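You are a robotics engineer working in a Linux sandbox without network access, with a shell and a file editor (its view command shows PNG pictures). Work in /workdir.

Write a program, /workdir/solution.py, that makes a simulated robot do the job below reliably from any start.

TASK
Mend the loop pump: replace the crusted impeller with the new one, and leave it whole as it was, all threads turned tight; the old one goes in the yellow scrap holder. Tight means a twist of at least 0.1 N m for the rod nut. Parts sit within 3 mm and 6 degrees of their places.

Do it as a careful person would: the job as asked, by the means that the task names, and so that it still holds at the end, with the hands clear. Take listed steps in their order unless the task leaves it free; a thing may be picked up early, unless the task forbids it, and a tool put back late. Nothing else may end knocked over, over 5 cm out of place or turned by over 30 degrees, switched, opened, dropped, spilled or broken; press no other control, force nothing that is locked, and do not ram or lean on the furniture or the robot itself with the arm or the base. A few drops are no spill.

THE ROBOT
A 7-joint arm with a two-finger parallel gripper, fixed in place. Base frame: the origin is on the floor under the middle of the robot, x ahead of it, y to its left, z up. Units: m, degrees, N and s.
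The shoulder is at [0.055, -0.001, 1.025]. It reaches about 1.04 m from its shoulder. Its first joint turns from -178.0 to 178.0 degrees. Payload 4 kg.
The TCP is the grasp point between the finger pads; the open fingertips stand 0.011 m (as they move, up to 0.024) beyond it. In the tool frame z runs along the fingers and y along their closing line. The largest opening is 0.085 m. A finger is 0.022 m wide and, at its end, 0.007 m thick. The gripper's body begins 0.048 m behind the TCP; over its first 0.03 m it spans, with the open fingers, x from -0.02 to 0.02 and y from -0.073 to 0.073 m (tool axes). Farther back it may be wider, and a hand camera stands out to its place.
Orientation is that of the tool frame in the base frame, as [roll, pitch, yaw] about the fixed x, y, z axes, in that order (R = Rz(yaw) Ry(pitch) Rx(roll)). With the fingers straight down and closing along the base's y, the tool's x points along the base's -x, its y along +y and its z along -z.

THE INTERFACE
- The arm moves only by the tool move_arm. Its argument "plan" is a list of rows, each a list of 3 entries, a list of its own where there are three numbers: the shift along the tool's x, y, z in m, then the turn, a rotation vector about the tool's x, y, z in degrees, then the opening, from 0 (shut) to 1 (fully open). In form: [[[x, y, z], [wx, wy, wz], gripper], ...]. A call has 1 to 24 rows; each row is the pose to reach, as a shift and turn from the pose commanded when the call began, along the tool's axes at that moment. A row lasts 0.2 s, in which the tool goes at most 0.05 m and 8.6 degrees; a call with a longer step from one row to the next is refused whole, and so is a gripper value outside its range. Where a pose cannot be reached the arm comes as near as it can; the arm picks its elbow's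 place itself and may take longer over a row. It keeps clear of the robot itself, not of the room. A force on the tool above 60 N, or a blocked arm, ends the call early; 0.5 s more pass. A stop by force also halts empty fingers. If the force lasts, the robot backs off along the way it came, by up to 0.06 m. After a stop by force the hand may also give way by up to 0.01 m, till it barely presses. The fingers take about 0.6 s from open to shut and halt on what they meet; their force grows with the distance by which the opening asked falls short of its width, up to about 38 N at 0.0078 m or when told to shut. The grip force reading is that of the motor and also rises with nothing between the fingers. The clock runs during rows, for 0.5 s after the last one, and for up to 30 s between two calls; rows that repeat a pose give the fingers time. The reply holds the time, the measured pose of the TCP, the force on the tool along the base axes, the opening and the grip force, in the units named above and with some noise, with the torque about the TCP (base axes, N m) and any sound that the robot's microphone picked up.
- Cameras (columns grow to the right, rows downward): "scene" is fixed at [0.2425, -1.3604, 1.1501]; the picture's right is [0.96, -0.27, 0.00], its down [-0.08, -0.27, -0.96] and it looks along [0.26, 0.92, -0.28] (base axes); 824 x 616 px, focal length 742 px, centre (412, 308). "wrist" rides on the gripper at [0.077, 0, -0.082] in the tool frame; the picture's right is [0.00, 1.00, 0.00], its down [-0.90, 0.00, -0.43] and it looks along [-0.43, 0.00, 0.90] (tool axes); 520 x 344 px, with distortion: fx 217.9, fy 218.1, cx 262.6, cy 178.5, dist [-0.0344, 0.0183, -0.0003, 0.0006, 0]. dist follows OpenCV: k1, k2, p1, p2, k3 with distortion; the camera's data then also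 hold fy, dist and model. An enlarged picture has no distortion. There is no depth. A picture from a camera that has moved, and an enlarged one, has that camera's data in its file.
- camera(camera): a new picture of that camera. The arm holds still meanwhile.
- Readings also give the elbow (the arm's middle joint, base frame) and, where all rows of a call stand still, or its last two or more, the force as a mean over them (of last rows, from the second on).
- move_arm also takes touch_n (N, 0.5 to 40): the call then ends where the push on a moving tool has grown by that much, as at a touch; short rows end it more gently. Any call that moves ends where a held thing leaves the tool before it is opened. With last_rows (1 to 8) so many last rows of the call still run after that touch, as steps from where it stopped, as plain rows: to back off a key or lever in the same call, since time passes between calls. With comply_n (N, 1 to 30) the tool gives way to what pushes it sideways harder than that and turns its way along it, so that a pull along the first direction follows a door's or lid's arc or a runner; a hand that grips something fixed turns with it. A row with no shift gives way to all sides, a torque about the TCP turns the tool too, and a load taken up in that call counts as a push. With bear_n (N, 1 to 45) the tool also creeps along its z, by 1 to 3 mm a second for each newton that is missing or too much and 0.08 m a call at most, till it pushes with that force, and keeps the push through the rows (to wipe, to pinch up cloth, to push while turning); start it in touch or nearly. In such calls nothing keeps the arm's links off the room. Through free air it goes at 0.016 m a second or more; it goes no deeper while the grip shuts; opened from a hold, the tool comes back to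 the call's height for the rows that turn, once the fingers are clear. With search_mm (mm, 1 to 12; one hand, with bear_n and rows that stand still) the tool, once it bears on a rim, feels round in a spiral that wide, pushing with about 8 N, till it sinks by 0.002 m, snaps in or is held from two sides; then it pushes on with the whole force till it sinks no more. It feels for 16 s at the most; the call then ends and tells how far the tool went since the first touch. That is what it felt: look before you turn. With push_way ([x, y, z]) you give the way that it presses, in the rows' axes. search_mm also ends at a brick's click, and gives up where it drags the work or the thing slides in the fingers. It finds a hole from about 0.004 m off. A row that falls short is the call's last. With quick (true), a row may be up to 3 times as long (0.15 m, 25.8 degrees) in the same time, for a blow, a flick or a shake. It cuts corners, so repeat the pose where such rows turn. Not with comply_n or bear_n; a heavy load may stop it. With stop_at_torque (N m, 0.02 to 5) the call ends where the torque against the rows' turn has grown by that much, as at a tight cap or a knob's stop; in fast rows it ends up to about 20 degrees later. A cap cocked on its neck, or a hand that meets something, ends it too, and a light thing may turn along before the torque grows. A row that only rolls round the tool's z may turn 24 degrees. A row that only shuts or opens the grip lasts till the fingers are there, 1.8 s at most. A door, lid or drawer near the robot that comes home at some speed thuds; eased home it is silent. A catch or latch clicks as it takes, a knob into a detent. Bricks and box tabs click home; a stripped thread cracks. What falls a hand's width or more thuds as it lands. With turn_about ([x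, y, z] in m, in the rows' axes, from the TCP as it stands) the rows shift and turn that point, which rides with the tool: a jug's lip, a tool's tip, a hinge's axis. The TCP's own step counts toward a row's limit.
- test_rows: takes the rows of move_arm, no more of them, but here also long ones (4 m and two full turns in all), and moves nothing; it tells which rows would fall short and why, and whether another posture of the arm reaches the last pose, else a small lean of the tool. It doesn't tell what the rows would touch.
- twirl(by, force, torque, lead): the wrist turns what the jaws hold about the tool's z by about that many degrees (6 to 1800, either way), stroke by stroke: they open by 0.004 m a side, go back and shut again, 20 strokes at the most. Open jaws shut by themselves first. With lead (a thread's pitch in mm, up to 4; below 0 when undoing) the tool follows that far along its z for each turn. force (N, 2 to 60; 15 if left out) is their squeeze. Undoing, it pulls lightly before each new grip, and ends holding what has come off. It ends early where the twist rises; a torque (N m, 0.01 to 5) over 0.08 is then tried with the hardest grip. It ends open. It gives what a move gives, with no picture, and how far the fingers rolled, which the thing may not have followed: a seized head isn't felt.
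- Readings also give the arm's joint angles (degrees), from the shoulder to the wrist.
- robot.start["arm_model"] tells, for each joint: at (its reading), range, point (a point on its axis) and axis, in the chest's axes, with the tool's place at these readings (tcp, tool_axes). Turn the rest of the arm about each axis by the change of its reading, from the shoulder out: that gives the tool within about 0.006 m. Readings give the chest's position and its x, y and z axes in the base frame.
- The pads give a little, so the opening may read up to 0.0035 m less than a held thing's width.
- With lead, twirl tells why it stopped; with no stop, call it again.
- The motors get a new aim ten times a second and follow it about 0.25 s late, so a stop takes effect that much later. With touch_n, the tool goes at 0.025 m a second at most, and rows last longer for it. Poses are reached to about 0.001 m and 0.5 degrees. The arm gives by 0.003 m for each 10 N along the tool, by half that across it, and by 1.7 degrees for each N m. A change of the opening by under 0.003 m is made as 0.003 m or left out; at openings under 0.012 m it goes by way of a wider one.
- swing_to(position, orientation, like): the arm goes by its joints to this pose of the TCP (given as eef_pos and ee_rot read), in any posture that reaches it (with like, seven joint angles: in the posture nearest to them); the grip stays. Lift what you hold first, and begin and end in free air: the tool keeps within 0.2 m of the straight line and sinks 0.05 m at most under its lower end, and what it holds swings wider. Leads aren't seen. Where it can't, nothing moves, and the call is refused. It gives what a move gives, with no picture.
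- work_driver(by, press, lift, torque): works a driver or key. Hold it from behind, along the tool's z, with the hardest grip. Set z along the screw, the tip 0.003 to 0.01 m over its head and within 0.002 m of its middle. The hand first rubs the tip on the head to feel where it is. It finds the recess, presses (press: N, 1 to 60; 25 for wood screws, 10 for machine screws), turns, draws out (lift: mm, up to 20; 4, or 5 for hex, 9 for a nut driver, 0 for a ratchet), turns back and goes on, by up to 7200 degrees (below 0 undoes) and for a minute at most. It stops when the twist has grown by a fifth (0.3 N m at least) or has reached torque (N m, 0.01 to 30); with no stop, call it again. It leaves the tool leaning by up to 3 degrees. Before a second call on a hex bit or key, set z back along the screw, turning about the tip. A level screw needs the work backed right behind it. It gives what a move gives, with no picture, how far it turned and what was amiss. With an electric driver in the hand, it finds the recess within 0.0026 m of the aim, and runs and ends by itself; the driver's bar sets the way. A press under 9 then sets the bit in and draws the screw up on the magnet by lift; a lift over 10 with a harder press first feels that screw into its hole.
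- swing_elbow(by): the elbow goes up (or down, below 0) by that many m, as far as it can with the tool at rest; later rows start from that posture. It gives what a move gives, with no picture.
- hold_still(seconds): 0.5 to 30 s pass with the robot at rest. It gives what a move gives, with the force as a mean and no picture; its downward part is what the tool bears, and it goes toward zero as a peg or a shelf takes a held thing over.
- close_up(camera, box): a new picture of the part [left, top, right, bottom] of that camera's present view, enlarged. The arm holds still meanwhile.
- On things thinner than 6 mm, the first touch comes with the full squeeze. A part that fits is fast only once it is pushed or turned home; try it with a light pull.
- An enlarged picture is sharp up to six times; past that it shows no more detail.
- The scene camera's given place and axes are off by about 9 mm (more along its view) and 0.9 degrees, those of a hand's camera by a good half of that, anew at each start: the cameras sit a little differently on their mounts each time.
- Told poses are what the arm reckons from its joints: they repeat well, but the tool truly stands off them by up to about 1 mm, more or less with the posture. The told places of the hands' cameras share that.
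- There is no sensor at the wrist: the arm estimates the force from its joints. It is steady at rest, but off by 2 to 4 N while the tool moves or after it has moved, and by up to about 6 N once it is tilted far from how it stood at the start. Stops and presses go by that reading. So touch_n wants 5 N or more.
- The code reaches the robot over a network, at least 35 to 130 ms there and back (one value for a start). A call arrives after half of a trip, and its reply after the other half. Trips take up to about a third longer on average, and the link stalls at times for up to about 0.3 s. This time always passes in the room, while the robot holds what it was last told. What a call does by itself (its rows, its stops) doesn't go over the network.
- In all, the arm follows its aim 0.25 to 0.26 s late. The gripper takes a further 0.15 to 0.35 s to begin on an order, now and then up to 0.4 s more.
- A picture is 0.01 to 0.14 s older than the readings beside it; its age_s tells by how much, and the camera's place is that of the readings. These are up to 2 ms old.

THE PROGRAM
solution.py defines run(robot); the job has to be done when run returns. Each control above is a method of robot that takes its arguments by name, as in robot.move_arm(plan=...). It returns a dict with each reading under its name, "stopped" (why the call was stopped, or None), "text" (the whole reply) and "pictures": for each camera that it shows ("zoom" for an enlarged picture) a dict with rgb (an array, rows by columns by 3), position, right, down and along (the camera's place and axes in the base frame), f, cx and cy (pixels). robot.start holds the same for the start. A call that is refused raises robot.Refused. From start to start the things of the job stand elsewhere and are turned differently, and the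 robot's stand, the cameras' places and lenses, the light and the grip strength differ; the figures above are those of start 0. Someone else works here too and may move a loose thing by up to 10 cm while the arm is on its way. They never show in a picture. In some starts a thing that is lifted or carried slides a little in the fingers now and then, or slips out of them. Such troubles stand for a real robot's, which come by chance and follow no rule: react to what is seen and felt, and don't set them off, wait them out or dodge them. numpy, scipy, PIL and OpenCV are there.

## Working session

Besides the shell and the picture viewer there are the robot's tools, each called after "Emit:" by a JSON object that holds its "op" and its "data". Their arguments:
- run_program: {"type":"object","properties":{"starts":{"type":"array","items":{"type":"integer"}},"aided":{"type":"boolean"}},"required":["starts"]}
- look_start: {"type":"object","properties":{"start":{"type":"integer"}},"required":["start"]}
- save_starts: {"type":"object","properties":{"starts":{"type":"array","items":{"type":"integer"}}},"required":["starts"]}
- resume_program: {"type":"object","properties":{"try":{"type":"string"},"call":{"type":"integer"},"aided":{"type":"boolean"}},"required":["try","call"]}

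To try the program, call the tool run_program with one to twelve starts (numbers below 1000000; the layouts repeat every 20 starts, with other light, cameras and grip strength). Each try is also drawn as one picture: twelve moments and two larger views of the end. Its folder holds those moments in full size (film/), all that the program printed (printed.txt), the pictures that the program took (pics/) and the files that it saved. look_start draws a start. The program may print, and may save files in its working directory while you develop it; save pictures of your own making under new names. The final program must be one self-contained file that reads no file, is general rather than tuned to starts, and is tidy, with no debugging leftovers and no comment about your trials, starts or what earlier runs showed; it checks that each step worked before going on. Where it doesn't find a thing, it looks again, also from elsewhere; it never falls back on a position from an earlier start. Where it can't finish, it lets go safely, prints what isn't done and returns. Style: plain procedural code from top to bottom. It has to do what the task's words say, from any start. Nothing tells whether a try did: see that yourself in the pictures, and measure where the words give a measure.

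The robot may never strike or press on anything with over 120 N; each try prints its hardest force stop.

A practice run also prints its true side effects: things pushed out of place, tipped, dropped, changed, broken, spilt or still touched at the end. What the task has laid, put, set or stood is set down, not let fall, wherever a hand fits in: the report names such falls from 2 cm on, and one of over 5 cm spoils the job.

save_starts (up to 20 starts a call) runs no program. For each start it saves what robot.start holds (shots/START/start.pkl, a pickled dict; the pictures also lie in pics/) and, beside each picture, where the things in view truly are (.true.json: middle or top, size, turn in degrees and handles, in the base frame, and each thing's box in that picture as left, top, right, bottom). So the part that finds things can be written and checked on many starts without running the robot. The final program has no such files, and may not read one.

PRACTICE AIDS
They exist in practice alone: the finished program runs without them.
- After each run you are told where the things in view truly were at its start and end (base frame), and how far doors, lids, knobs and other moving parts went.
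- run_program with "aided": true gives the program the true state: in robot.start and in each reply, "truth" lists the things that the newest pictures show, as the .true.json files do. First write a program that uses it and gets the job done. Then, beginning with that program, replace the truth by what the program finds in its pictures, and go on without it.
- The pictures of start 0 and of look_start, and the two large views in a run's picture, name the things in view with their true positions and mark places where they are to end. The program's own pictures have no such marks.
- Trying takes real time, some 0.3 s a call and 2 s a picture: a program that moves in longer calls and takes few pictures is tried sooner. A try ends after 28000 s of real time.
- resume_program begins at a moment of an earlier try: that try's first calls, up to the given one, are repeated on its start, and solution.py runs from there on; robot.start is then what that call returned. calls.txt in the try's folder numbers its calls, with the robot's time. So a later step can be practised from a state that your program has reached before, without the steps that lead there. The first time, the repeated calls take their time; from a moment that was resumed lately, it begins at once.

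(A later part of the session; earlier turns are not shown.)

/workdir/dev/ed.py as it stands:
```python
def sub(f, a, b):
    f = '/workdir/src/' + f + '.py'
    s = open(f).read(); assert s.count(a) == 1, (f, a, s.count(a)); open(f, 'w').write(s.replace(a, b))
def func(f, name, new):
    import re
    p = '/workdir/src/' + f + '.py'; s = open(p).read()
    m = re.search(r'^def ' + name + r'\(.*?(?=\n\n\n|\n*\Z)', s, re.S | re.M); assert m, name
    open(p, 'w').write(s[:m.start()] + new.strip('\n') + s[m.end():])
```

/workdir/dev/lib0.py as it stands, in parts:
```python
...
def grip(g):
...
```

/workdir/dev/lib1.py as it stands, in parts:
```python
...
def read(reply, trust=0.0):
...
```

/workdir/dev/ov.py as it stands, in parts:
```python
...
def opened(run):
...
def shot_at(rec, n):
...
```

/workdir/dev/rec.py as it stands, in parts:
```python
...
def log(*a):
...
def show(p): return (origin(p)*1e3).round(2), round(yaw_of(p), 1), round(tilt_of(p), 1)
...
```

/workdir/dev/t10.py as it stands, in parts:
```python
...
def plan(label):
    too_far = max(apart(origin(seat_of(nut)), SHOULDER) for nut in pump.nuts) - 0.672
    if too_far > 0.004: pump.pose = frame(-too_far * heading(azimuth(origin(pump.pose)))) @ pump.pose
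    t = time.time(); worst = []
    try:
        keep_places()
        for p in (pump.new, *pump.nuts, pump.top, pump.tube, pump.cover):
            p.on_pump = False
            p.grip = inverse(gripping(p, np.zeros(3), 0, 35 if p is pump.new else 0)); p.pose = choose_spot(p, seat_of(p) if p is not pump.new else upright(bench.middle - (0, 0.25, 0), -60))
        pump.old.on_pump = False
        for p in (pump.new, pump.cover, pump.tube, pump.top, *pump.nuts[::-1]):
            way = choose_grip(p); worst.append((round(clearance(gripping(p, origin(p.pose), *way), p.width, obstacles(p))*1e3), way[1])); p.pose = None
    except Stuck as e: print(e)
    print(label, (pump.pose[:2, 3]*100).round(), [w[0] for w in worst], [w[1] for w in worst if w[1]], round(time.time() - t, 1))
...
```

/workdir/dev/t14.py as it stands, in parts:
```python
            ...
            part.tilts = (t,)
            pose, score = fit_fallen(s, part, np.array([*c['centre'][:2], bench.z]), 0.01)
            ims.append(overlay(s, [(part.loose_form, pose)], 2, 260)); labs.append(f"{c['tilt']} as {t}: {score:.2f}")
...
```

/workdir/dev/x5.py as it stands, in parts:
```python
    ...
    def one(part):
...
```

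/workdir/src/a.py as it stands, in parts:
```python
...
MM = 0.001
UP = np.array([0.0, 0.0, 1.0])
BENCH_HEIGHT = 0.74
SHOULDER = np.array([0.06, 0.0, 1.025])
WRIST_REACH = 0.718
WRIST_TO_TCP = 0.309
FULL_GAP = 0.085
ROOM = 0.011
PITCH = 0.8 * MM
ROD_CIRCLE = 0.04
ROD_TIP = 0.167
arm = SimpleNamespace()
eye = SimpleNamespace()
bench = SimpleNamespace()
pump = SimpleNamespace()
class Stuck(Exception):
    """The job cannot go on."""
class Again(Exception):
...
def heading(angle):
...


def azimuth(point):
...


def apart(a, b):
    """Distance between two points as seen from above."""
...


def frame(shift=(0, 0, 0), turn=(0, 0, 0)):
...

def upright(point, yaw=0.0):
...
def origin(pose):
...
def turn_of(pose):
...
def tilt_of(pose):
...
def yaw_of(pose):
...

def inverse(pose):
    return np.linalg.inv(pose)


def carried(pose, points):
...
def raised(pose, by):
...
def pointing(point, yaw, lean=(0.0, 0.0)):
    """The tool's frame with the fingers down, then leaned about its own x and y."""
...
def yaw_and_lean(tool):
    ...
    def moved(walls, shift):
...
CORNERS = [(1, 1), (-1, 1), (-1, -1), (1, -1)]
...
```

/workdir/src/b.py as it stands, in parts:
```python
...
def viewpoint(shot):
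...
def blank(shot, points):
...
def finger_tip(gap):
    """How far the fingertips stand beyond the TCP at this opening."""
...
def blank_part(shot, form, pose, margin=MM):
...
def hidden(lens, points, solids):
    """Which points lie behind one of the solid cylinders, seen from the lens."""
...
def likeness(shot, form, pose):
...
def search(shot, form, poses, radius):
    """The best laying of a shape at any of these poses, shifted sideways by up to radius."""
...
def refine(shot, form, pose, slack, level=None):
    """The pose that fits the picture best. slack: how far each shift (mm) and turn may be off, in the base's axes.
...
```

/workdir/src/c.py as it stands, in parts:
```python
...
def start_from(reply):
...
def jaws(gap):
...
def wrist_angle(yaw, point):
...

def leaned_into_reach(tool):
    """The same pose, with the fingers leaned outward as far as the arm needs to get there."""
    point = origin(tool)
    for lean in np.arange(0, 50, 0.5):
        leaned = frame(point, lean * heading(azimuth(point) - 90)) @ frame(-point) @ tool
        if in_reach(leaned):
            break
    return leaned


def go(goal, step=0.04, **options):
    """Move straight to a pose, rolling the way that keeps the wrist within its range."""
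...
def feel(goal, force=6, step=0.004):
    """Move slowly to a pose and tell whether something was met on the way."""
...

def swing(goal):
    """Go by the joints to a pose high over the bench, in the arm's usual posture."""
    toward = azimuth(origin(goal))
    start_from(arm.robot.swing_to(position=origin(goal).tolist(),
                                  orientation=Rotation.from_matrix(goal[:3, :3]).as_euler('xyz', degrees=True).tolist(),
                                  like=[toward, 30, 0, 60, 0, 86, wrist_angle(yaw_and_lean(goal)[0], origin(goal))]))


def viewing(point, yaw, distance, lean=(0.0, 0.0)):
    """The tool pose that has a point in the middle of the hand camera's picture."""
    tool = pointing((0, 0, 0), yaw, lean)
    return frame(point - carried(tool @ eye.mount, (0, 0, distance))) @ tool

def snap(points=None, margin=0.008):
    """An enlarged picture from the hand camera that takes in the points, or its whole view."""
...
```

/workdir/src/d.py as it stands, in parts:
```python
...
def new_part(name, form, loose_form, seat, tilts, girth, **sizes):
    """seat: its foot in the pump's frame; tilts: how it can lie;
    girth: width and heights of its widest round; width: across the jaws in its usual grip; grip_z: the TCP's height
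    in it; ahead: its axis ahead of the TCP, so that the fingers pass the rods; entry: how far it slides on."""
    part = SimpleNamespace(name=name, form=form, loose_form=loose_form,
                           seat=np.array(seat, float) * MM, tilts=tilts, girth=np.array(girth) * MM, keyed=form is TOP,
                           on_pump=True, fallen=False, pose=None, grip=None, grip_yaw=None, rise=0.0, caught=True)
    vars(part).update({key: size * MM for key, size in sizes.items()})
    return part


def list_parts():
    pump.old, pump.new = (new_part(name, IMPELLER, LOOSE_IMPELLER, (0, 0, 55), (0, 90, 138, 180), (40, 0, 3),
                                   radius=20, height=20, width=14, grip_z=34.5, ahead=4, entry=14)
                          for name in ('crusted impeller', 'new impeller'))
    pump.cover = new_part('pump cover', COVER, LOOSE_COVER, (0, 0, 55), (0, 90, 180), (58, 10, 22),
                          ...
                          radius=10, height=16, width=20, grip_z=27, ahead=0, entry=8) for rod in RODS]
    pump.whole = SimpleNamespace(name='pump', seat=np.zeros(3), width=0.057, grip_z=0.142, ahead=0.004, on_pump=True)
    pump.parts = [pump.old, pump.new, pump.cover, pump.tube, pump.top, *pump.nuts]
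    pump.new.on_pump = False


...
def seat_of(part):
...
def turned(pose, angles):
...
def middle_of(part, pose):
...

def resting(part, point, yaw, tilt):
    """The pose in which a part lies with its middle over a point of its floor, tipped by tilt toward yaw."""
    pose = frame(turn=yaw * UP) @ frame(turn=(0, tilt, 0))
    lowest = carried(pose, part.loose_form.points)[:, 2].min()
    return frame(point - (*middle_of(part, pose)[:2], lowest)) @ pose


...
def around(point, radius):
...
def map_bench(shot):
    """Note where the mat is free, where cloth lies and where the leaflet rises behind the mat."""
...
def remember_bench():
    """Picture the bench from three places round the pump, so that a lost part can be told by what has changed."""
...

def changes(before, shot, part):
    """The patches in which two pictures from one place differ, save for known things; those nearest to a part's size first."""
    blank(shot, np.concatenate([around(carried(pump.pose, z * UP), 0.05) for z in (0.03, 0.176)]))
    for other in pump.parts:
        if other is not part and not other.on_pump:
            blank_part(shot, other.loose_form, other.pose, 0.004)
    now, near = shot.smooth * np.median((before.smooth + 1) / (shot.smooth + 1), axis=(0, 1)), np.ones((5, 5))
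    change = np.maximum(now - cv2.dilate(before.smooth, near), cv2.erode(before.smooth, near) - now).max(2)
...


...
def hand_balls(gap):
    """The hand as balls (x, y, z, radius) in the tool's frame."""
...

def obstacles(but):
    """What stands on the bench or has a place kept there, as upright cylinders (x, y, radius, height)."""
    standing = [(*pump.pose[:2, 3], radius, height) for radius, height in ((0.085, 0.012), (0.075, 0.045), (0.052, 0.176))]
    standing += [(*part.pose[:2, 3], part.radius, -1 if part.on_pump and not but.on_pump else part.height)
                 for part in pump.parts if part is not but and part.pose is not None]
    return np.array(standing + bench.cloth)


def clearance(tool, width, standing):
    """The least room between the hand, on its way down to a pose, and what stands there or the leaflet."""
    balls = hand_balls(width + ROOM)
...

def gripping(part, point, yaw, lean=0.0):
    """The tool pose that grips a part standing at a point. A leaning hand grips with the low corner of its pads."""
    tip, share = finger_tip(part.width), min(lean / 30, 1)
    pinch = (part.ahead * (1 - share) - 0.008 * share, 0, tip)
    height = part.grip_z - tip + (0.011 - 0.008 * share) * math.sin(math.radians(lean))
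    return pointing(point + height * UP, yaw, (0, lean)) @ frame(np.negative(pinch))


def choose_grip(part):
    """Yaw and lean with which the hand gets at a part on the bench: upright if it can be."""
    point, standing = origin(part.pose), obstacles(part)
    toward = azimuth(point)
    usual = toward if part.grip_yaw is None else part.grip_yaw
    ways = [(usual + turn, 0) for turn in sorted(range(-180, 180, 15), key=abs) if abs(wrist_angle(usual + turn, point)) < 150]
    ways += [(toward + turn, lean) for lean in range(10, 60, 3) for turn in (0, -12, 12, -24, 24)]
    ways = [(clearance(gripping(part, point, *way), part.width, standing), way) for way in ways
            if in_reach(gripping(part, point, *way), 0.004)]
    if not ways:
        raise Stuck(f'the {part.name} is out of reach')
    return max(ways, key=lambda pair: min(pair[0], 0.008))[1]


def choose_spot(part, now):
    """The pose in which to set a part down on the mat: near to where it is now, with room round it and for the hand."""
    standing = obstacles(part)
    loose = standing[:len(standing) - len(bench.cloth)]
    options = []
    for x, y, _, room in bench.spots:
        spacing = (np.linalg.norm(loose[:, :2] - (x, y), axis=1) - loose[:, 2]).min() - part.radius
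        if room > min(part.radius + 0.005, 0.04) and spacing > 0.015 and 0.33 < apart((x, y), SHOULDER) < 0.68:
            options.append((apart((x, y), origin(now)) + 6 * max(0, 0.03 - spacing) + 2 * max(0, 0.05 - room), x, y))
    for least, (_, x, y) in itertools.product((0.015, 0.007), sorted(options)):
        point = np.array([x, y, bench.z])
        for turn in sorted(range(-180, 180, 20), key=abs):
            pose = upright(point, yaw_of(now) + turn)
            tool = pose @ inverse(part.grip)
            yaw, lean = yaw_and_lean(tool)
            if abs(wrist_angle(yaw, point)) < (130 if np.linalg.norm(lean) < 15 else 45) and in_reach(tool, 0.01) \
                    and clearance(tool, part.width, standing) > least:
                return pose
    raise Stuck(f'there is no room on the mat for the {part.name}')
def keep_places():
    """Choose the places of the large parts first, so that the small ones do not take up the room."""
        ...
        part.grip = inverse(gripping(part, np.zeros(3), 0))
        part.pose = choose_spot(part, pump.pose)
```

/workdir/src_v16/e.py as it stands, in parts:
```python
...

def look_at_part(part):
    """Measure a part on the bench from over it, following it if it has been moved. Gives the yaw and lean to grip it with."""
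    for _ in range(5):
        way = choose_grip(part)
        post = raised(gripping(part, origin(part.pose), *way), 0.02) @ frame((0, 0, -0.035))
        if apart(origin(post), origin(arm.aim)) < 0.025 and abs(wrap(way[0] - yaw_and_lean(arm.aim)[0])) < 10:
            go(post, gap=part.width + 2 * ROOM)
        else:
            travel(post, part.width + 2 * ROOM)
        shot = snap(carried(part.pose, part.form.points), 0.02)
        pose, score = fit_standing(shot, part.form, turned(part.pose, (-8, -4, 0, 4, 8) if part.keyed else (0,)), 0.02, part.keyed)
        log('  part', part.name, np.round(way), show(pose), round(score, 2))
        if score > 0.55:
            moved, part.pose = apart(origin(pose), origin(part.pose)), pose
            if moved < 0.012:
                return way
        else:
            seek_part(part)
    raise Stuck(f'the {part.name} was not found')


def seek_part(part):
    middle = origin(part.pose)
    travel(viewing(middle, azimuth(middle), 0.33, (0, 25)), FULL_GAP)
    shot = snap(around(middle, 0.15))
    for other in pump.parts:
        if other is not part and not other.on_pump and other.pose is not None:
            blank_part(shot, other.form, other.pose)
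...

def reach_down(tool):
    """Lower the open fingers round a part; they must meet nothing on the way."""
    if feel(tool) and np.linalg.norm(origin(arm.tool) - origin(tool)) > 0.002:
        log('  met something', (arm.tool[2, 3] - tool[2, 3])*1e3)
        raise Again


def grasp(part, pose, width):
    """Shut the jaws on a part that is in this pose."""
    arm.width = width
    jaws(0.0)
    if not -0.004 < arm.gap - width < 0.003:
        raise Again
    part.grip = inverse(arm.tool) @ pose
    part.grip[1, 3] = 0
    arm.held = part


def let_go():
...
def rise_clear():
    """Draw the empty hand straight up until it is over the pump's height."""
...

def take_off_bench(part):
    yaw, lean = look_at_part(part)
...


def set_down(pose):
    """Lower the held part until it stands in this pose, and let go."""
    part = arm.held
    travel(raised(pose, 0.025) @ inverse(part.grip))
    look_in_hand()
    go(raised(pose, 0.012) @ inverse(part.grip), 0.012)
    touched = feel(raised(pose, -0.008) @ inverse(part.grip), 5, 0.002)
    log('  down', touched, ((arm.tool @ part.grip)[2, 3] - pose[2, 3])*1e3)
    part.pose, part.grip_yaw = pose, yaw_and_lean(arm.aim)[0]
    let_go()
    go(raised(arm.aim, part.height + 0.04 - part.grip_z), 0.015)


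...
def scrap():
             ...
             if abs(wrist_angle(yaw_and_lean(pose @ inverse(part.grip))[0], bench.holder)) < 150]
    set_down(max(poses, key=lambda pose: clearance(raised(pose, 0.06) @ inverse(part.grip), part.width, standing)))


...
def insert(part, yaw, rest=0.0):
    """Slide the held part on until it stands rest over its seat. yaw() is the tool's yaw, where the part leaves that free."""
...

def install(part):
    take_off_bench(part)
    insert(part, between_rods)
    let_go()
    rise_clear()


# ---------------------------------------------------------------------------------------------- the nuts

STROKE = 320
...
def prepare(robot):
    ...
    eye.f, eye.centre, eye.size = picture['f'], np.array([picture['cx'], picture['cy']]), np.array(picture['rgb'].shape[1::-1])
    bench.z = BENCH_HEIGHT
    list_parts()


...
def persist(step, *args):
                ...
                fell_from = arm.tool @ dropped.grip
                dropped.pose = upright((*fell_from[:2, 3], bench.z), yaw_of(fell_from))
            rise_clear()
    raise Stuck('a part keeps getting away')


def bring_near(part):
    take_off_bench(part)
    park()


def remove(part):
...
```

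View /workdir/pics/m.png

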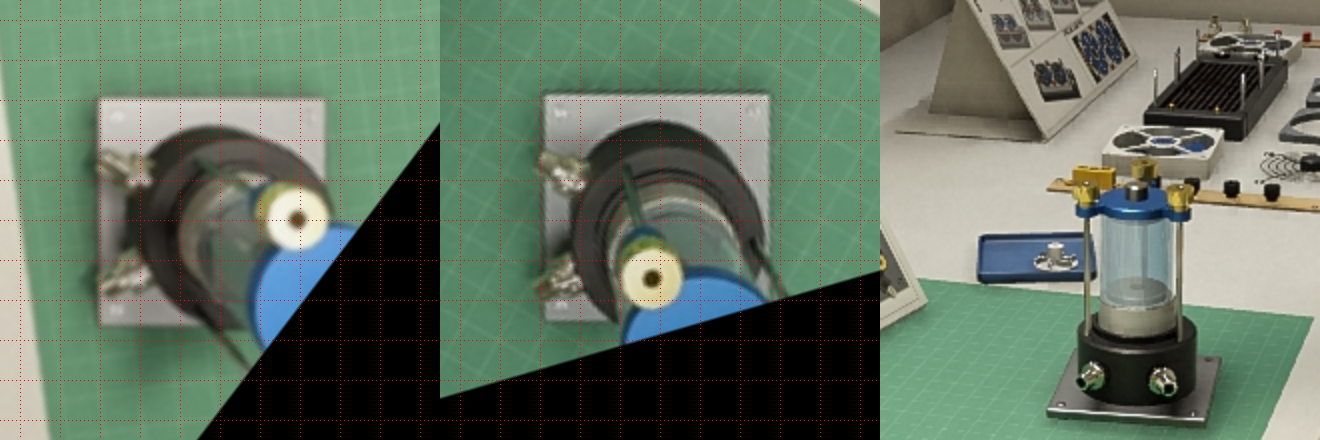

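```bash
cd /workdir && cat > dev/p.py <<'EOF'
from ed import *
sub('a', 'WRIST_REACH = 0.718\n', 'UPPER_ARM, FOREARM, WRIST_REACH = 0.421, 0.314, 0.718\n')
sub('a', '''def inverse(pose''', '''def facing(pose):
    """The way that a part, upright or tipped about its level y axis, has its x axis or its tip."""
    return math.degrees(math.atan2(-pose[0, 1], pose[1, 1]))


def inverse(pose''')
sub('c', '''def leaned_into_reach''', '''def comfortable(tool):
    """Whether the arm gets to a pose with room to spare, its wrist bent the usual way and not wound to its end."""
    wrist = carried(tool, (0, 0, -WRIST_TO_TCP))
    reach, side = np.linalg.norm(wrist - SHOULDER), heading(azimuth(wrist) + 90)
    if not 0.32 < reach < WRIST_REACH - 0.004:
        return False
    dip = math.degrees(math.acos((FOREARM ** 2 + reach ** 2 - UPPER_ARM ** 2) / (2 * FOREARM * reach)))
    forearm = carried(frame(turn=dip * side), (wrist - SHOULDER) / reach)
    hinge = np.cross(forearm, tool[:3, 2])
    bend = np.linalg.norm(hinge)
    return forearm @ tool[:3, 2] > -0.3 and hinge @ side > max(0.12, 0.45 * bend) and hinge @ tool[:3, 1] < 0.86 * bend


def leaned_into_reach''')
func('c', 'in_reach', '''
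def in_reach(tool):
    return np.linalg.norm(carried(tool, (0, 0, -WRIST_TO_TCP)) - SHOULDER) < WRIST_REACH
''')
func('c', 'travel', '''
def travel(goal, gap=None, descend=True):
    """Move to a pose over the top of everything on the bench, or only to the place over it."""
    hanging = 0.035 if arm.held is None else max(0.03, np.linalg.norm(origin(arm.held.grip))) + 0.012
    clear = bench.z + 0.175 + hanging
    legs = [(raised(goal, max(0.0, clear - goal[2, 3])), gap)]
    if arm.aim[2, 3] < clear - 0.004:
        legs.insert(0, (raised(arm.aim, clear - arm.aim[2, 3]), None))
    if descend and goal[2, 3] < clear:
        legs.append((goal, gap))
    for pose, opening in legs:
        if not go(pose, gap=opening):
            raise Stuck('the arm was held up on its way')
''')
sub('d', '''on_pump=True, fallen=False, pose=None, grip=None, grip_yaw=None, rise=0.0, caught=True)''',
 '''on_pump=True, fallen=False, lost=False, pose=None, grip=None, grip_yaw=None, rise=0.0, caught=True)''')
func('d', 'fit_fallen', '''
def fit_resting(shot, part, point, radius, tilt, yaw=None):
    """Pose and likeness of a part that lies near a point with this tilt, toward about that yaw or any."""
    form, step = part.loose_form if part.fallen else part.form, 0.3 / max(2 * part.radius, part.height)
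    period = 360 if tilt % 180 else 120 * part.keyed
    yaws = [facing(part.pose)] if not period else yaw + step * np.arange(-1, 2) if yaw is not None \\
        else facing(part.pose) + np.arange(-period / 2, period / 2, step)
    pose = search(shot, form, [resting(part, point, angle, tilt) for angle in yaws], radius)
    pose = refine(shot, form, pose, np.array([3, 3, 0, 0, 0, step * (period > 0)]))
    return pose, likeness(shot, form, pose)
''')
sub('d', '''def resting(part''', '''def floor_under(part, pose):
    """The point under a part's middle, level with its lowest edge."""
    return np.array([*middle_of(part, pose)[:2], carried(pose, part.loose_form.points)[:, 2].min()])


def resting(part''')
sub('d', '''    lowest = carried(pose, part.loose_form.points)[:, 2].min()
    return frame(point - (*middle_of(part, pose)[:2], lowest)) @ pose''', '''    return frame(point - floor_under(part, pose)) @ pose''')
sub('d', '''def changes(before''', '''def blank_others(shot, part):
    """Leave out of a picture the pump and the loose parts other than this one."""
    blank(shot, np.concatenate([around(carried(pump.pose, z * UP), 0.048) for z in (0.03, 0.176)]))
    for other in pump.parts:
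        if other is not part and not other.on_pump and not other.lost:
            blank_part(shot, other.loose_form, other.pose, 0.004)


def changes(before''')
sub('d', '''    blank(shot, np.concatenate([around(carried(pump.pose, z * UP), 0.05) for z in (0.03, 0.176)]))
    for other in pump.parts:
        if other is not part and not other.on_pump:
            blank_part(shot, other.loose_form, other.pose, 0.004)
''', '''    blank_others(shot, part)
''')
func('d', 'obstacles', '''
def obstacles(but):
    """What stands on the bench or has a place kept there, as upright cylinders (x, y, radius, height)."""
    own = [(0, 0, 60, 8), (0, 0, 46, 60), (0, 0, 51, 176), (-50, 27, 13, 37), (-50, -27, 13, 37)]
    own += [(at * x, at * y, 60 - at, 8) for x, y in CORNERS for at in (30, 48)]
    standing = [(*carried(pump.pose, (x, y, 0))[:2], radius, height) for x, y, radius, height in np.array(own) * MM]
    standing += [(*part.pose[:2, 3], part.radius, -1 if part.on_pump and not but.on_pump else part.height)
                 for part in pump.parts if part is not but and part.pose is not None]
    return np.array(standing + bench.cloth)
''')
func('d', 'clearance', '''
def clearance(tool, gap, standing):
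    """The least room between the hand, on its way down to a pose, and the bench, what stands there or the leaflet."""
    balls = hand_balls(gap)
    middles, radii = carried(tool, balls[:, :3]), balls[:, 3]
    heights = middles[:, 2] - bench.z
    beside = np.linalg.norm(middles[:, None, :2] - standing[:, :2], axis=2) - standing[:, 2]
    room = np.hypot(np.maximum(beside, 0), np.maximum(heights[:, None] - standing[:, 3], 0)).min(1)
    behind = np.where(heights < 0.3, np.polyval(bench.back, middles[:, 1]) + 0.3 * heights - middles[:, 0], 1)
    return (np.min([room, behind, np.where(balls[:, 2] < -0.05, heights, 1)], axis=0) - radii).min()
''')
func('d', 'gripping', '''
def gripping(part, point, yaw, lean=0.0):
    """The tool pose that grips a part standing at a point. A leaning hand grips with the low corner of its pads."""
    tip, share = finger_tip(part.width), np.clip(lean / 30, -1, 1)
    pinch = (part.ahead * (1 - abs(share)) - 0.008 * share, 0, tip)
    height = part.grip_z - tip + (0.011 - 0.008 * abs(share)) * math.sin(math.radians(abs(lean)))
    return pointing(point + height * UP, yaw, (0, lean)) @ frame(np.negative(pinch))


def gripping_girth(part, pose, tool, width, turn):
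    """Place a tool so that its pads cover the girth of a fallen part and keep off the floor, also once it is turned up."""
    line = carried(pose, np.linspace(*part.girth[1:], 7)[:, None] * UP)
    xs, depths = (grid.ravel() for grid in np.meshgrid(np.arange(-10, 11) * MM, np.arange(-6, 11) * MM))
    tips = line[3] - xs[:, None] * tool[:3, 0] + depths[:, None] * tool[:3, 2]
    on_pad = (line[:, None] - tips) @ tool[:3, :3]
    cover = np.minimum(0.011 - abs(on_pad[..., 0]), -on_pad[..., 2]).clip(-MM, 0.004).mean(0)
    corners = np.stack([tips + side * 0.011 * tool[:3, 0] for side in (-1, 1)])
    floor = floor_under(part, pose)
    turned_up = resting(part, floor, facing(pose), tilt_of(pose) - turn) @ inverse(pose)
    now, later = (points[..., 2].min(0) - floor[2] for points in (corners, carried(turned_up, corners)))
    best = tips[np.argmax(cover + 0.3 * np.minimum(later - MM, 0) + 10 * np.minimum(now - 1.5 * MM, 0))]
    return frame(best - carried(tool, finger_tip(width) * UP)) @ tool


def upright_ways(part, pose):
    """The ways to grip a standing part, the best liked first: the tool's pose, the width, by how much it can be turned up."""
    usual = azimuth(origin(pose)) if part.grip_yaw is None else yaw_of(pose) + part.grip_yaw
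    turns = [0, 120, -120] * part.keyed + sorted(range(-180, 180, 15), key=abs)
    for lean in (0, *sorted([*range(-40, -9, 6), *range(10, 60, 3)], key=abs)):
        for yaw in np.add(usual if lean == 0 else azimuth(origin(pose)), turns):
            yield pose, gripping(part, origin(pose), yaw, lean), part.width, 0


def turning_ways(part, pose):
    """The ways to grip a fallen part from which the hand, leaning over to its other side, turns it up by a quarter at most."""
    turn = min(round(tilt_of(pose)), 90)
    for lean in sorted(range(-45, 56 - turn, 5), key=lambda lean: abs(2 * lean + turn - 10)):
        for spun in turned(pose, range(0, 360, 120 if part.keyed else 30) if tilt_of(pose) > 175 else (0,)):
            for tool in (pointing((0, 0, 0), facing(spun), (0, lean)), pointing((0, 0, 0), facing(spun) + 180, (0, lean + turn))):
                yield spun, gripping_girth(part, spun, tool, part.girth[0], turn), part.girth[0], turn


def carrying_ways(part, pose):
    """The ways to grip a fallen part so as to bring it to a place where there is room to turn it up."""
    sides = [(side, part.girth[0]) for side in range(0, 360, 30 if tilt_of(pose) > 175 and not part.keyed else 180)]
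    sides += [(90, part.height), (270, part.height)] if abs(tilt_of(pose) - 90) < 5 else []
    for lean, (side, width) in itertools.product(sorted(range(-40, 51, 10), key=abs), sides):
        yield pose, gripping_girth(part, pose, pointing((0, 0, 0), facing(pose) + side, (0, lean)), width, 0), width, 0


def look_post(tool):
    """The pose from which a part is measured before the tool goes on to grip it."""
    return raised(tool, 0.02) @ frame((0, 0, -0.035))


def roomiest(part, ways):
    """The first of the ways that leaves the hand enough room, or else the one that leaves it most; None if there is none."""
    standing, best = obstacles(part), None
    for pose, tool, width, turn in ways:
        if comfortable(tool) and not any(apart(origin(tool), origin(failed)) < 0.03 and np.linalg.norm(turn_of(inverse(failed) @ tool)) < 20
                                         for failed in bench.failed):
            room = min(clearance(tool, width + ROOM, standing), clearance(look_post(tool), width + 2 * ROOM, standing))
            if best is None or room > best.room:
                best = SimpleNamespace(pose=pose, grip=inverse(tool) @ pose, width=width, turn=turn, room=room)
            if room > ENOUGH_ROOM:
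                break
    return best
''')
func('d', 'choose_grip', '''
def choose_grip(part):
    """The way in which the hand gets at a part on the bench."""
    if tilt_of(part.pose) < 20:
        way = roomiest(part, upright_ways(part, part.pose))
    else:
        way = roomiest(part, itertools.chain(turning_ways(part, part.pose), carrying_ways(part, part.pose)))
    if way is None:
        raise Stuck(f'the {part.name} is out of reach')
    return way
''')
func('d', 'choose_spot', '''
def choose_spot(part, now, width, tilt=0):
    """The pose in which to set a part down on the mat: near to where it is now, with room round it and for the hand."""
    standing, size = obstacles(part), part.radius if tilt == 0 else part.radius + 0.02
    loose = standing[:len(standing) - len(bench.cloth)]
    options = []
    for x, y, _, room in bench.spots:
        spacing = (np.linalg.norm(loose[:, :2] - (x, y), axis=1) - loose[:, 2]).min() - size
        if room > min(size + 0.005, 0.04) and spacing > 0.015 and 0.33 < apart((x, y), SHOULDER) < 0.68:
            options.append((apart((x, y), origin(now)) + 6 * max(0, 0.04 - spacing) + 2 * max(0, 0.05 - room), x, y))
    for least, (_, x, y) in itertools.product((0.015, 0.007), sorted(options)):
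        for turn in sorted(range(-180, 180, 20), key=abs):
            pose = resting(part, np.array([x, y, bench.z]), facing(now) + turn, tilt)
            tool = pose @ inverse(part.grip)
            if comfortable(tool) and clearance(tool, width + ROOM, standing) > least:
                next_way = roomiest(part, turning_ways(part, pose)) if tilt > 50 else None
                if tilt <= 50 or next_way and next_way.room > ENOUGH_ROOM:
                    return pose
    raise Stuck(f'there is no room on the mat for the {part.name}')
''')
sub('d', 'part.pose = choose_spot(part, pump.pose)', 'part.pose = choose_spot(part, pump.pose, part.width)')
sub('a', 'ROOM = 0.011\n', 'ROOM = 0.011\nENOUGH_ROOM = 0.007\n')

func('e', 'look_at_part', '''
def look_at_part(part):
    """Measure a part on the bench from over it, following it if it has been moved. Gives the way to grip it."""
    for attempt in range(6):
        if part.fallen and not part.lost:
            pose, score = examine(part, floor_under(part, part.pose))
            part.pose, part.lost = (pose, False) if score > 0.35 else (part.pose, True)
        if part.lost:
            seek_part(part)
        way = choose_grip(part)
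        post, tilt = look_post(way.pose @ inverse(way.grip)), round(tilt_of(way.pose))
        close_by = apart(origin(post), origin(arm.aim)) < 0.025 and np.linalg.norm(turn_of(inverse(post) @ arm.aim)) < 10
        if not close_by:
            travel(post, way.width + 2 * ROOM, descend=False)
        approach(post, way, way.width + 2 * ROOM)
        shot = snap(carried(way.pose, part.loose_form.points), 0.02)
        part.pose = way.pose
        pose, score = fit_resting(shot, part, floor_under(part, way.pose), 0.012 if part.fallen else 0.02, tilt, facing(way.pose))
        log('  part', part.name, tilt, 'turn', way.turn, 'way', round(yaw_and_lean(post)[0]), yaw_and_lean(post)[1].round(), round(way.room*1e3, 1), way.width, show(pose), round(score, 2))
        if score < (0.33 if part.fallen else 0.55):
            part.lost, part.fallen = True, part.fallen or attempt > 0
            continue
        part.pose = pose
        if apart(middle_of(part, pose), middle_of(part, way.pose)) < (0.012 if way.room > ENOUGH_ROOM else 0.005):
            return way
    raise Stuck(f'the {part.name} was not found')
''')
func('e', 'seek_part', '''
def examine(part, point):
    """Look at a spot from two sides. Gives the pose in which the part would lie there, and how well both views bear that out."""
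    standing, target = obstacles(part), point + part.height / 2 * UP
    in_the_way = np.array([(0.046, 0, bench.z + 0.176, *pump.pose[:2, 3])])
    posts = [leaned_into_reach(viewing(target, azimuth(point) + turn, 0.36, (0, lean)))
             for turn, lean in [(turn, 0) for turn in range(-150, 151, 30)] + [(0, 25), (0, 45)]]
    posts = sorted(((post, origin(post @ eye.mount)) for post in posts), key=lambda pair: clearance(pair[0], FULL_GAP, standing) < 0.01
                   or hidden(pair[1], around(point, part.radius), in_the_way).mean() > 0.3)
    good = [pair for pair in posts if clearance(pair[0], FULL_GAP, standing) >= 0.01
            and hidden(pair[1], around(point, part.radius), in_the_way).mean() <= 0.3]
    shots = []
    for post, _ in max(itertools.combinations(good if len(good) > 1 else posts, 2), key=lambda two: apart(two[0][1], two[1][1])):
        travel(post, FULL_GAP)
        shots.append(snap(around(target, max(part.radius, part.height / 2) + 0.025)))
        blank_others(shots[-1], part)
    fits = []
    for tilt in part.tilts if part.fallen else (0,):
        poses, scores = zip(*(fit_resting(shot, part, np.append(point[:2], bench.z), 0.02 + 0.3 * part.radius, tilt) for shot in shots))
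        rays = [origin(viewpoint(shot)) - middle_of(part, pose) for shot, pose in zip(shots, poses)]
        for floor in (0, 0.004, 0.008):
            first, second = (frame(ray * floor / ray[2]) @ pose for ray, pose in zip(rays, poses))
            fits.append((first, np.mean(scores) - 25 * apart(middle_of(part, first), middle_of(part, second)) - 5 * floor))
        log('    tilt', tilt, np.round(scores, 2), np.round([s for _, s in fits[-3:]], 2))
    return max(fits, key=lambda fit: fit[1])


def seek_part(part):
    """Find a lost part among the things that have changed on the bench."""
    best, tried = (None, 0.35), []
    for post, before in bench.lookouts:
        travel(raised(arm.aim, max(bench.z + 0.3 - arm.aim[2, 3], 0.0)), FULL_GAP)
        swing(post)
        for patch in changes(before, snap(), part)[:3]:
            if all(apart(patch.middle, point) > 0.015 for point in tried):
                tried.append(patch.middle)
                found = examine(part, np.append(patch.middle[:2], bench.z))
                log('  seek', patch.middle.round(3), show(found[0]), round(found[1], 2))
                best = max(best, found, key=lambda fit: fit[1])
                if best[1] > 0.5:
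                    break
        if best[1] > 0.5:
            break
    if best[0] is not None:
        part.pose, part.lost = best[0], False
        return
    if part.fallen and apart(origin(part.pose), origin(pump.pose)) < 0.09:
        part.on_pump, part.lost = True, False
    part.fallen = True
    raise Again
''')
func('e', 'reach_down', '''
def reach_down(tool):
    """Lower the open fingers slowly to a pose; they must meet nothing on the way."""
    if feel(tool) and np.linalg.norm(origin(arm.tool) - origin(tool)) > 0.002:
        log('  met something', (arm.tool[2, 3] - tool[2, 3])*1e3)
        bench.failed.append(tool)
        raise Again


def approach(tool, way, gap):
    """Come to a pose on the way to a grip; feel the way there if room is short."""
    if way.room > ENOUGH_ROOM:
        go(tool, gap=gap)
    else:
        jaws(gap)
        reach_down(tool)
''')
func('e', 'take_off_bench', '''
def pick_up(part):
    """Take a part off the bench in whatever way it can be had. Gives the tilt with which it can be set down again."""
    way = look_at_part(part)
    tool = part.pose @ inverse(way.grip)
    summit = carried(part.pose, part.form.points)[:, 2].max()
    approach(raised(tool, summit + 0.011 - carried(tool, finger_tip(way.width) * UP)[2]), way, way.width + ROOM)
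    reach_down(tool)
    grasp(part, part.pose, way.width)
    part.fallen = tilt_of(part.pose) > 20
    go(raised(arm.aim, 0.015), 0.01)
    return round(tilt_of(part.pose)) - way.turn


def take_off_bench(part):
    """Take a part with the hand upright. If it has fallen over, or stands where the hand has to lean, put that right first."""
    for _ in range(7):
        tilt = pick_up(part)
        if not part.fallen and np.linalg.norm(yaw_and_lean(arm.aim)[1]) < 5:
            return
        park(tilt)
    raise Stuck(f'the {part.name} cannot be stood up')
''')
func('e', 'set_down', '''
def set_down(pose):
    """Lower the held part until it rests in this pose, and let go."""
    part = arm.held
    travel(raised(pose, 0.018) @ inverse(part.grip))
    touched = feel(raised(pose, -0.008) @ inverse(part.grip), 5, 0.003)
    log('  down', touched, round(tilt_of(pose)), round(((arm.tool @ part.grip)[2, 3] - pose[2, 3])*1e3, 1), 'way', round(yaw_and_lean(arm.aim)[0]), yaw_and_lean(arm.aim)[1].round())
    yaw, lean = yaw_and_lean(arm.aim)
    part.pose, part.grip_yaw = pose, yaw - yaw_of(pose) if np.linalg.norm(lean) < 5 else None
    let_go()
    go(raised(arm.aim, part.height + 0.04 - part.grip_z), 0.015)
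''')
func('e', 'park', '''
def park(tilt=0):
    set_down(choose_spot(arm.held, arm.aim @ arm.held.grip, arm.width, tilt))
''')
sub('e', 'clearance(raised(pose, 0.06) @ inverse(part.grip), part.width, standing)', 'clearance(raised(pose, 0.06) @ inverse(part.grip), part.width + ROOM, standing)')
func('e', 'install', '''
def install(part):
    if part.on_pump:
        remove(part)
    take_off_bench(part)
    insert(part, between_rods)
    let_go()
    rise_clear()
''')
func('e', 'bring_near', '''
def bring_near(part):
    park(pick_up(part))
''')
sub('e', '''                dropped.pose = upright((*fell_from[:2, 3], bench.z), yaw_of(fell_from))
''', '''                dropped.pose = upright((*fell_from[:2, 3], bench.z), facing(fell_from))
                dropped.fallen = dropped.lost = True
''')
sub('e', '    bench.z = BENCH_HEIGHT\n', '    bench.z, bench.failed = BENCH_HEIGHT, []\n')
sub('e', '    keep_places()\n', '    keep_places()\n    remember_bench()\n')
EOF
cd dev && python3 p.py && cat t10.py
```

```text
exec(open('/workdir/dev/ov.py').read())
import json, glob
def plan(label):
    too_far = max(apart(origin(seat_of(nut)), SHOULDER) for nut in pump.nuts) - 0.672
    if too_far > 0.004: pump.pose = frame(-too_far * heading(azimuth(origin(pump.pose)))) @ pump.pose
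    t = time.time(); worst = []
    try:
        keep_places()
        for p in (pump.new, *pump.nuts, pump.top, pump.tube, pump.cover):
            p.on_pump = False
            p.grip = inverse(gripping(p, np.zeros(3), 0, 35 if p is pump.new else 0)); p.pose = choose_spot(p, seat_of(p) if p is not pump.new else upright(bench.middle - (0, 0.25, 0), -60))
        pump.old.on_pump = False
        for p in (pump.new, pump.cover, pump.tube, pump.top, *pump.nuts[::-1]):
            way = choose_grip(p); worst.append((round(clearance(gripping(p, origin(p.pose), *way), p.width, obstacles(p))*1e3), way[1])); p.pose = None
    except Stuck as e: print(e)
    print(label, (pump.pose[:2, 3]*100).round(), [w[0] for w in worst], [w[1] for w in worst if w[1]], round(time.time() - t, 1))
for run in ('014_start5', '014_start8', '014_start19', '013_start0', '013_start4', '013_start6', '011_start14', '011_start9', '011_start7'):
    rec = opened(run)
    n = min(i for i, r in enumerate(rec) if r[0] == 'close_up')
    map_bench(shot_at(rec, n)); plan(run)
    if run == '014_start8': base = (bench.spots.copy(), bench.middle.copy(), bench.back.copy(), np.array(bench.cloth), np.array([0.685, -0.23]))
for k in range(20):
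    T = {}
    for f in glob.glob(f'/workdir/shots/{k}/pics/*.true.json'):
        for t in json.load(open(f))['things']: T[t['name']] = t
    h = [t for n, t in T.items() if 'holder' in n]
    if not h: print(k, 'no holder'); continue
    d = np.array(h[0].get('top', h[0].get('centre'))[:2]) - base[4]
    list_parts(); pump.pose = upright((*T['pump cover']['centre'][:2], 0.74), T['loop pump']['yaw'] + 90)
    bench.spots = base[0] + [*d, 0, 0]; bench.middle = base[1] + [*d, 0]; bench.back = base[2] + [0, d[0]]; bench.cloth = [tuple(c) for c in base[3] + [*d, 0, 0]]
    plan(k)
```

```bash
cd /workdir && cat > dev/p.py <<'EOF'
from ed import *
func('c', 'swing', '''
def swing(goal):
    """Go by the joints to a pose high over the bench, with the hand open and the arm in its usual posture."""
    go(raised(arm.aim, max(bench.z + 0.28 - arm.aim[2, 3], 0.0)), gap=FULL_GAP)
    posture = [azimuth(origin(goal)), 30, 0, 60, 0, 86, wrist_angle(yaw_and_lean(goal)[0], origin(goal))]
    try:
        start_from(arm.robot.swing_to(position=origin(goal).tolist(), like=posture,
                                      orientation=Rotation.from_matrix(goal[:3, :3]).as_euler('xyz', degrees=True).tolist()))
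    except arm.robot.Refused:
        log('  swing REFUSED')
        travel(goal)
''')
sub('c', "max(0.03, np.linalg.norm(origin(arm.held.grip))) + 0.012", "max(0.03, np.linalg.norm(origin(arm.held.grip))) + 0.012 + 0.02 * arm.held.fallen")
sub('e', "        travel(raised(arm.aim, max(bench.z + 0.3 - arm.aim[2, 3], 0.0)), FULL_GAP)\n", "")
sub('e', "    part.grip[1, 3] = 0\n", "    part.grip[1, 3] -= middle_of(part, part.grip)[1]\n")
sub('d', "seat=np.zeros(3), width=0.057,", "seat=np.zeros(3), height=0.17, width=0.057,")
sub('d', "step * np.arange(-1, 2)", "step * np.arange(-2, 3)")
func('e', 'examine', '''
def examine(part, point):
    """Look at a spot from two sides. Gives the pose in which the part would lie there, and how well both views bear that out."""
    standing, target = obstacles(part), point + part.height / 2 * UP
    column = np.array([(0.046, 0, bench.z + 0.176, *pump.pose[:2, 3])])
    posts = []
    for turn, lean in [(turn, 0) for turn in range(-150, 151, 30)] + [(0, 25), (0, 45)]:
        post = leaned_into_reach(viewing(target, azimuth(point) + turn, 0.36, (0, lean)))
        lens = origin(post @ eye.mount)
        flaw = 10 * (clearance(post, FULL_GAP, standing) < 0.005) + hidden(lens, around(point, part.radius), column).mean()
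        posts.append(SimpleNamespace(tool=post, lens=lens, flaw=flaw))
    shots = []
    for post in max(itertools.combinations(posts, 2), key=lambda two: apart(two[0].lens, two[1].lens) - two[0].flaw - two[1].flaw):
        travel(post.tool, FULL_GAP)
        shots.append(snap(around(target, max(part.radius, part.height / 2) + 0.025)))
        blank_others(shots[-1], part)
    fits = []
    for tilt in part.tilts if part.fallen else (0,):
        poses, scores = zip(*(fit_resting(shot, part, np.append(point[:2], bench.z), 0.02 + 0.3 * part.radius, tilt) for shot in shots))
        rays = [origin(viewpoint(shot)) - middle_of(part, pose) for shot, pose in zip(shots, poses)]
        for floor in (0, 0.004, 0.008):
            first, second = (frame(ray * floor / ray[2]) @ pose for ray, pose in zip(rays, poses))
            fits.append((first, np.mean(scores) - 25 * apart(middle_of(part, first), middle_of(part, second)) - 5 * floor))
        log('    tilt', tilt, np.round(scores, 2), np.round([s for _, s in fits[-3:]], 2))
    return max(fits, key=lambda fit: fit[1])
''')
EOF
cd dev && python3 p.py && cat > t10.py <<'EOF'
exec(open('/workdir/dev/ov.py').read())
import json, glob, sys
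bench.failed = []
rng = np.random.default_rng(1)
def lean_of(way): return round(yaw_and_lean(way.pose @ inverse(way.grip))[1][1])
def plan(label, new):
    too_far = max(apart(origin(seat_of(nut)), SHOULDER) for nut in pump.nuts) - 0.672
    if too_far > 0.004: pump.pose = frame(-too_far * heading(azimuth(origin(pump.pose)))) @ pump.pose
    t = time.time(); worst = []
    try:
        keep_places()
        pump.new.pose = upright((*new, 0.744)); first = choose_grip(pump.new)
        for p in (pump.new, *pump.nuts, pump.top, pump.tube, pump.cover):
            p.on_pump = False
            p.grip = first.grip if p is pump.new else inverse(gripping(p, np.zeros(3), 0)); p.pose = choose_spot(p, seat_of(p) if p is not pump.new else p.pose, p.width)
        pump.old.on_pump = False
        t1 = time.time() - t; t = time.time()
        out = []
        for p in (pump.new, pump.cover, pump.tube, pump.top, *pump.nuts[::-1]):
            way = choose_grip(p); worst.append((round(way.room*1e3), lean_of(way)))
            if len(sys.argv) > 1 and p is not pump.top:
                p.pose = resting(p, origin(pump.pose) + rng.uniform(0.065 + p.radius, 0.2) * heading(rng.uniform(-110, 110)), rng.uniform(0, 360), rng.choice(p.tilts))
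                s = f'{p.name[-4:]}@{apart(origin(p.pose), origin(pump.pose))*1e3:.0f}:{tilt_of(p.pose):.0f}'
                try:
                    for _ in range(5):
                        way = choose_grip(p); tilt = round(tilt_of(p.pose)) - way.turn
                        if tilt_of(p.pose) < 5 and lean_of(way) == 0: break
                        p.grip = way.grip; p.pose = choose_spot(p, way.pose, way.width, tilt)
                        s += f'>{tilt}' + (f'(!{way.room*1e3:.0f})' if way.room < 0.004 else '')
                        if tilt < 50: p.pose = upright(origin(p.pose) * (1, 1, 0) + bench.z*UP)
                except Stuck as e: s += ' STUCK ' + str(e)[:12]
                out.append(s)
            p.pose = None
    except Stuck as e: print(e)
    print(label, lean_of(first), min(w[0] for w in worst), [w[1] for w in worst if w[1]], round(t1, 1), round(time.time() - t, 1), *out)
run = '014_start8'
rec = opened(run)
n = min(i for i, r in enumerate(rec) if r[0] == 'close_up')
map_bench(shot_at(rec, n))
base = (bench.spots.copy(), bench.middle.copy(), bench.back.copy(), np.array(bench.cloth), np.array([0.685, -0.23]))
for k in range(20):
    T = {}
    for f in glob.glob(f'/workdir/shots/{k}/pics/*.true.json'):
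        for t in json.load(open(f))['things']: T[t['name']] = t
    h = [t for n, t in T.items() if 'holder' in n]
    if not h: print(k, 'no holder'); continue
    d = np.array(h[0].get('top', h[0].get('centre'))[:2]) - base[4]
    list_parts(); pump.pose = upright((*T['pump cover']['centre'][:2], 0.74), T['loop pump']['yaw'] + 90)
    bench.spots = base[0] + [*d, 0, 0]; bench.middle = base[1] + [*d, 0]; bench.back = base[2] + [0, d[0]]; bench.cloth = [tuple(c) for c in base[3] + [*d, 0, 0]]
    plan(k, T['new impeller']['centre'][:2])
EOF
time python3 t10.py 1
```

```text
0 34 8 [] 0.2 4.3 ller@144:180>180 STUCK there is no  over@127:180 STUCK there is no  tube@102:90>90>0  nut@142:180>90>0  nut@110:57>0>0  nut@95:57>57(!-14)>0
1 25 8 [] 0.2 1.1 ller@111:138>138(!-15)>48 over@171:180>90>0 tube@110:0>0  nut@153:0  nut@190:180>90>0  nut@82:57>0(!-12)
2 25 7 [] 0.2 0.4 ller@147:138>138(!-9)>48 over@132:90>90>0 tube@199:90>0  nut@175:0  nut@186:57>57(!-16)>0  nut@103:57>0
3 22 8 [] 0.1 0.4 ller@159:90>90>0 over@162:0 tube@82:90>90>0  nut@142:57>0  nut@190:0  nut@98:90>90>0
4 10 9 [] 0.1 0.6 ller@172:90>90>0 over@134:0>0 tube@82:90>90(!-12)>0  nut@123:57>57>0  nut@123:0  nut@184:57>57(!-2)>0
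5 25 8 [] 0.4 0.5 ller@124:180>180 STUCK there is no  over@120:180 STUCK there is no  tube@155:90>90(!1)>0  nut@122:0>0  nut@130:90>90>0  nut@127:90>90(!-0)>0
6 22 9 [] 0.2 0.2 ller@98:0>0 over@127:0 tube@207:90>90>0  nut@196:90>90>0  nut@84:57>0(!-2)  nut@138:0
7 -10 7 [] 0.2 0.4 ller@173:0 over@137:180>180(!-4)>90>0 tube@73:90>90>0  nut@101:57>0(!-1)  nut@203:90>0  nut@106:90>90>0
8 34 8 [] 0.2 0.7 ller@108:180 STUCK there is no  over@178:90>90>0 tube@143:90>0  nut@111:180>90>0  nut@101:180>90>0  nut@193:57>57>0
9 43 8 [] 0.3 0.5 ller@164:90>90(!-2)>0 over@177:90>0 tube@133:0>0  nut@145:0>0  nut@151:0  nut@104:90>90>0
10 31 8 [] 0.2 1.7 ller@94:138>138(!-9)>48 over@150:180>180>90>0 tube@147:90>90>0  nut@194:0  nut@89:57>0>0>0>0>0  nut@81:0>0
11 -10 10 [] 0.3 0.6 ller@137:90>90(!-0)>0 over@178:180>90>0 tube@224:90>90>0  nut@85:57>57(!-1)>0  nut@108:180>90>0  nut@148:90>90>0
12 19 7 [] 0.2 1.0 ller@125:90>90(!-9)>0 over@112:90>90(!0)>0 tube@137:0  nut@74:57>0(!3)>0>0>0>0  nut@87:180>180(!1)>90>0  nut@97:57>57>0
13 13 11 [] 0.2 4.6 ller@186:180>180>90 STUCK there is no  over@160:180>90>0 tube@120:90>90>0  nut@86:90>90(!-1)>0  nut@189:180>90>0  nut@78:0>0(!4)
14 13 8 [] 0.1 2.1 ller@159:180>180 STUCK there is no  over@101:180>180(!-14)>90>0 tube@152:0>0(!-9)  nut@144:57>0  nut@180:180>90>0  nut@160:90>90(!-5)>0
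15 -10 10 [] 0.1 0.6 ller@194:0>0(!1) over@100:0>0 tube@198:0  nut@155:0  nut@87:57>57(!-7)>0  nut@108:180>180>90>0
16 34 7 [13] 0.3 0.7 ller@161:90 STUCK there is no  over@113:180 STUCK there is no  tube@119:0  nut@136:57>57(!-13)>0>0  nut@111:90>90>0>0  nut@102:57>57(!-6)>0
17 19 8 [] 0.2 1.5 ller@150:138>138>48 over@99:180>180(!-0) STUCK there is no  tube@192:0  nut@132:57>57>0  nut@159:180>90>0  nut@126:90>90(!2)>0
18 25 8 [] 0.2 0.9 ller@159:90>90>0 over@180:180 STUCK there is no  tube@161:90>90>0  nut@92:57>57>0  nut@117:90>90>0  nut@179:57>0
19 16 8 [] 0.2 5.5 ller@118:180>180(!-7)>90 STUCK there is no  over@110:90>90(!-1)>0 tube@127:0>0(!-2)  nut@194:57 STUCK the rod nut   nut@80:180>90(!-3)>0  nut@166:180>180>90>0
real	0m32.888s
user	0m32.806s
sys	0m0.100s
```

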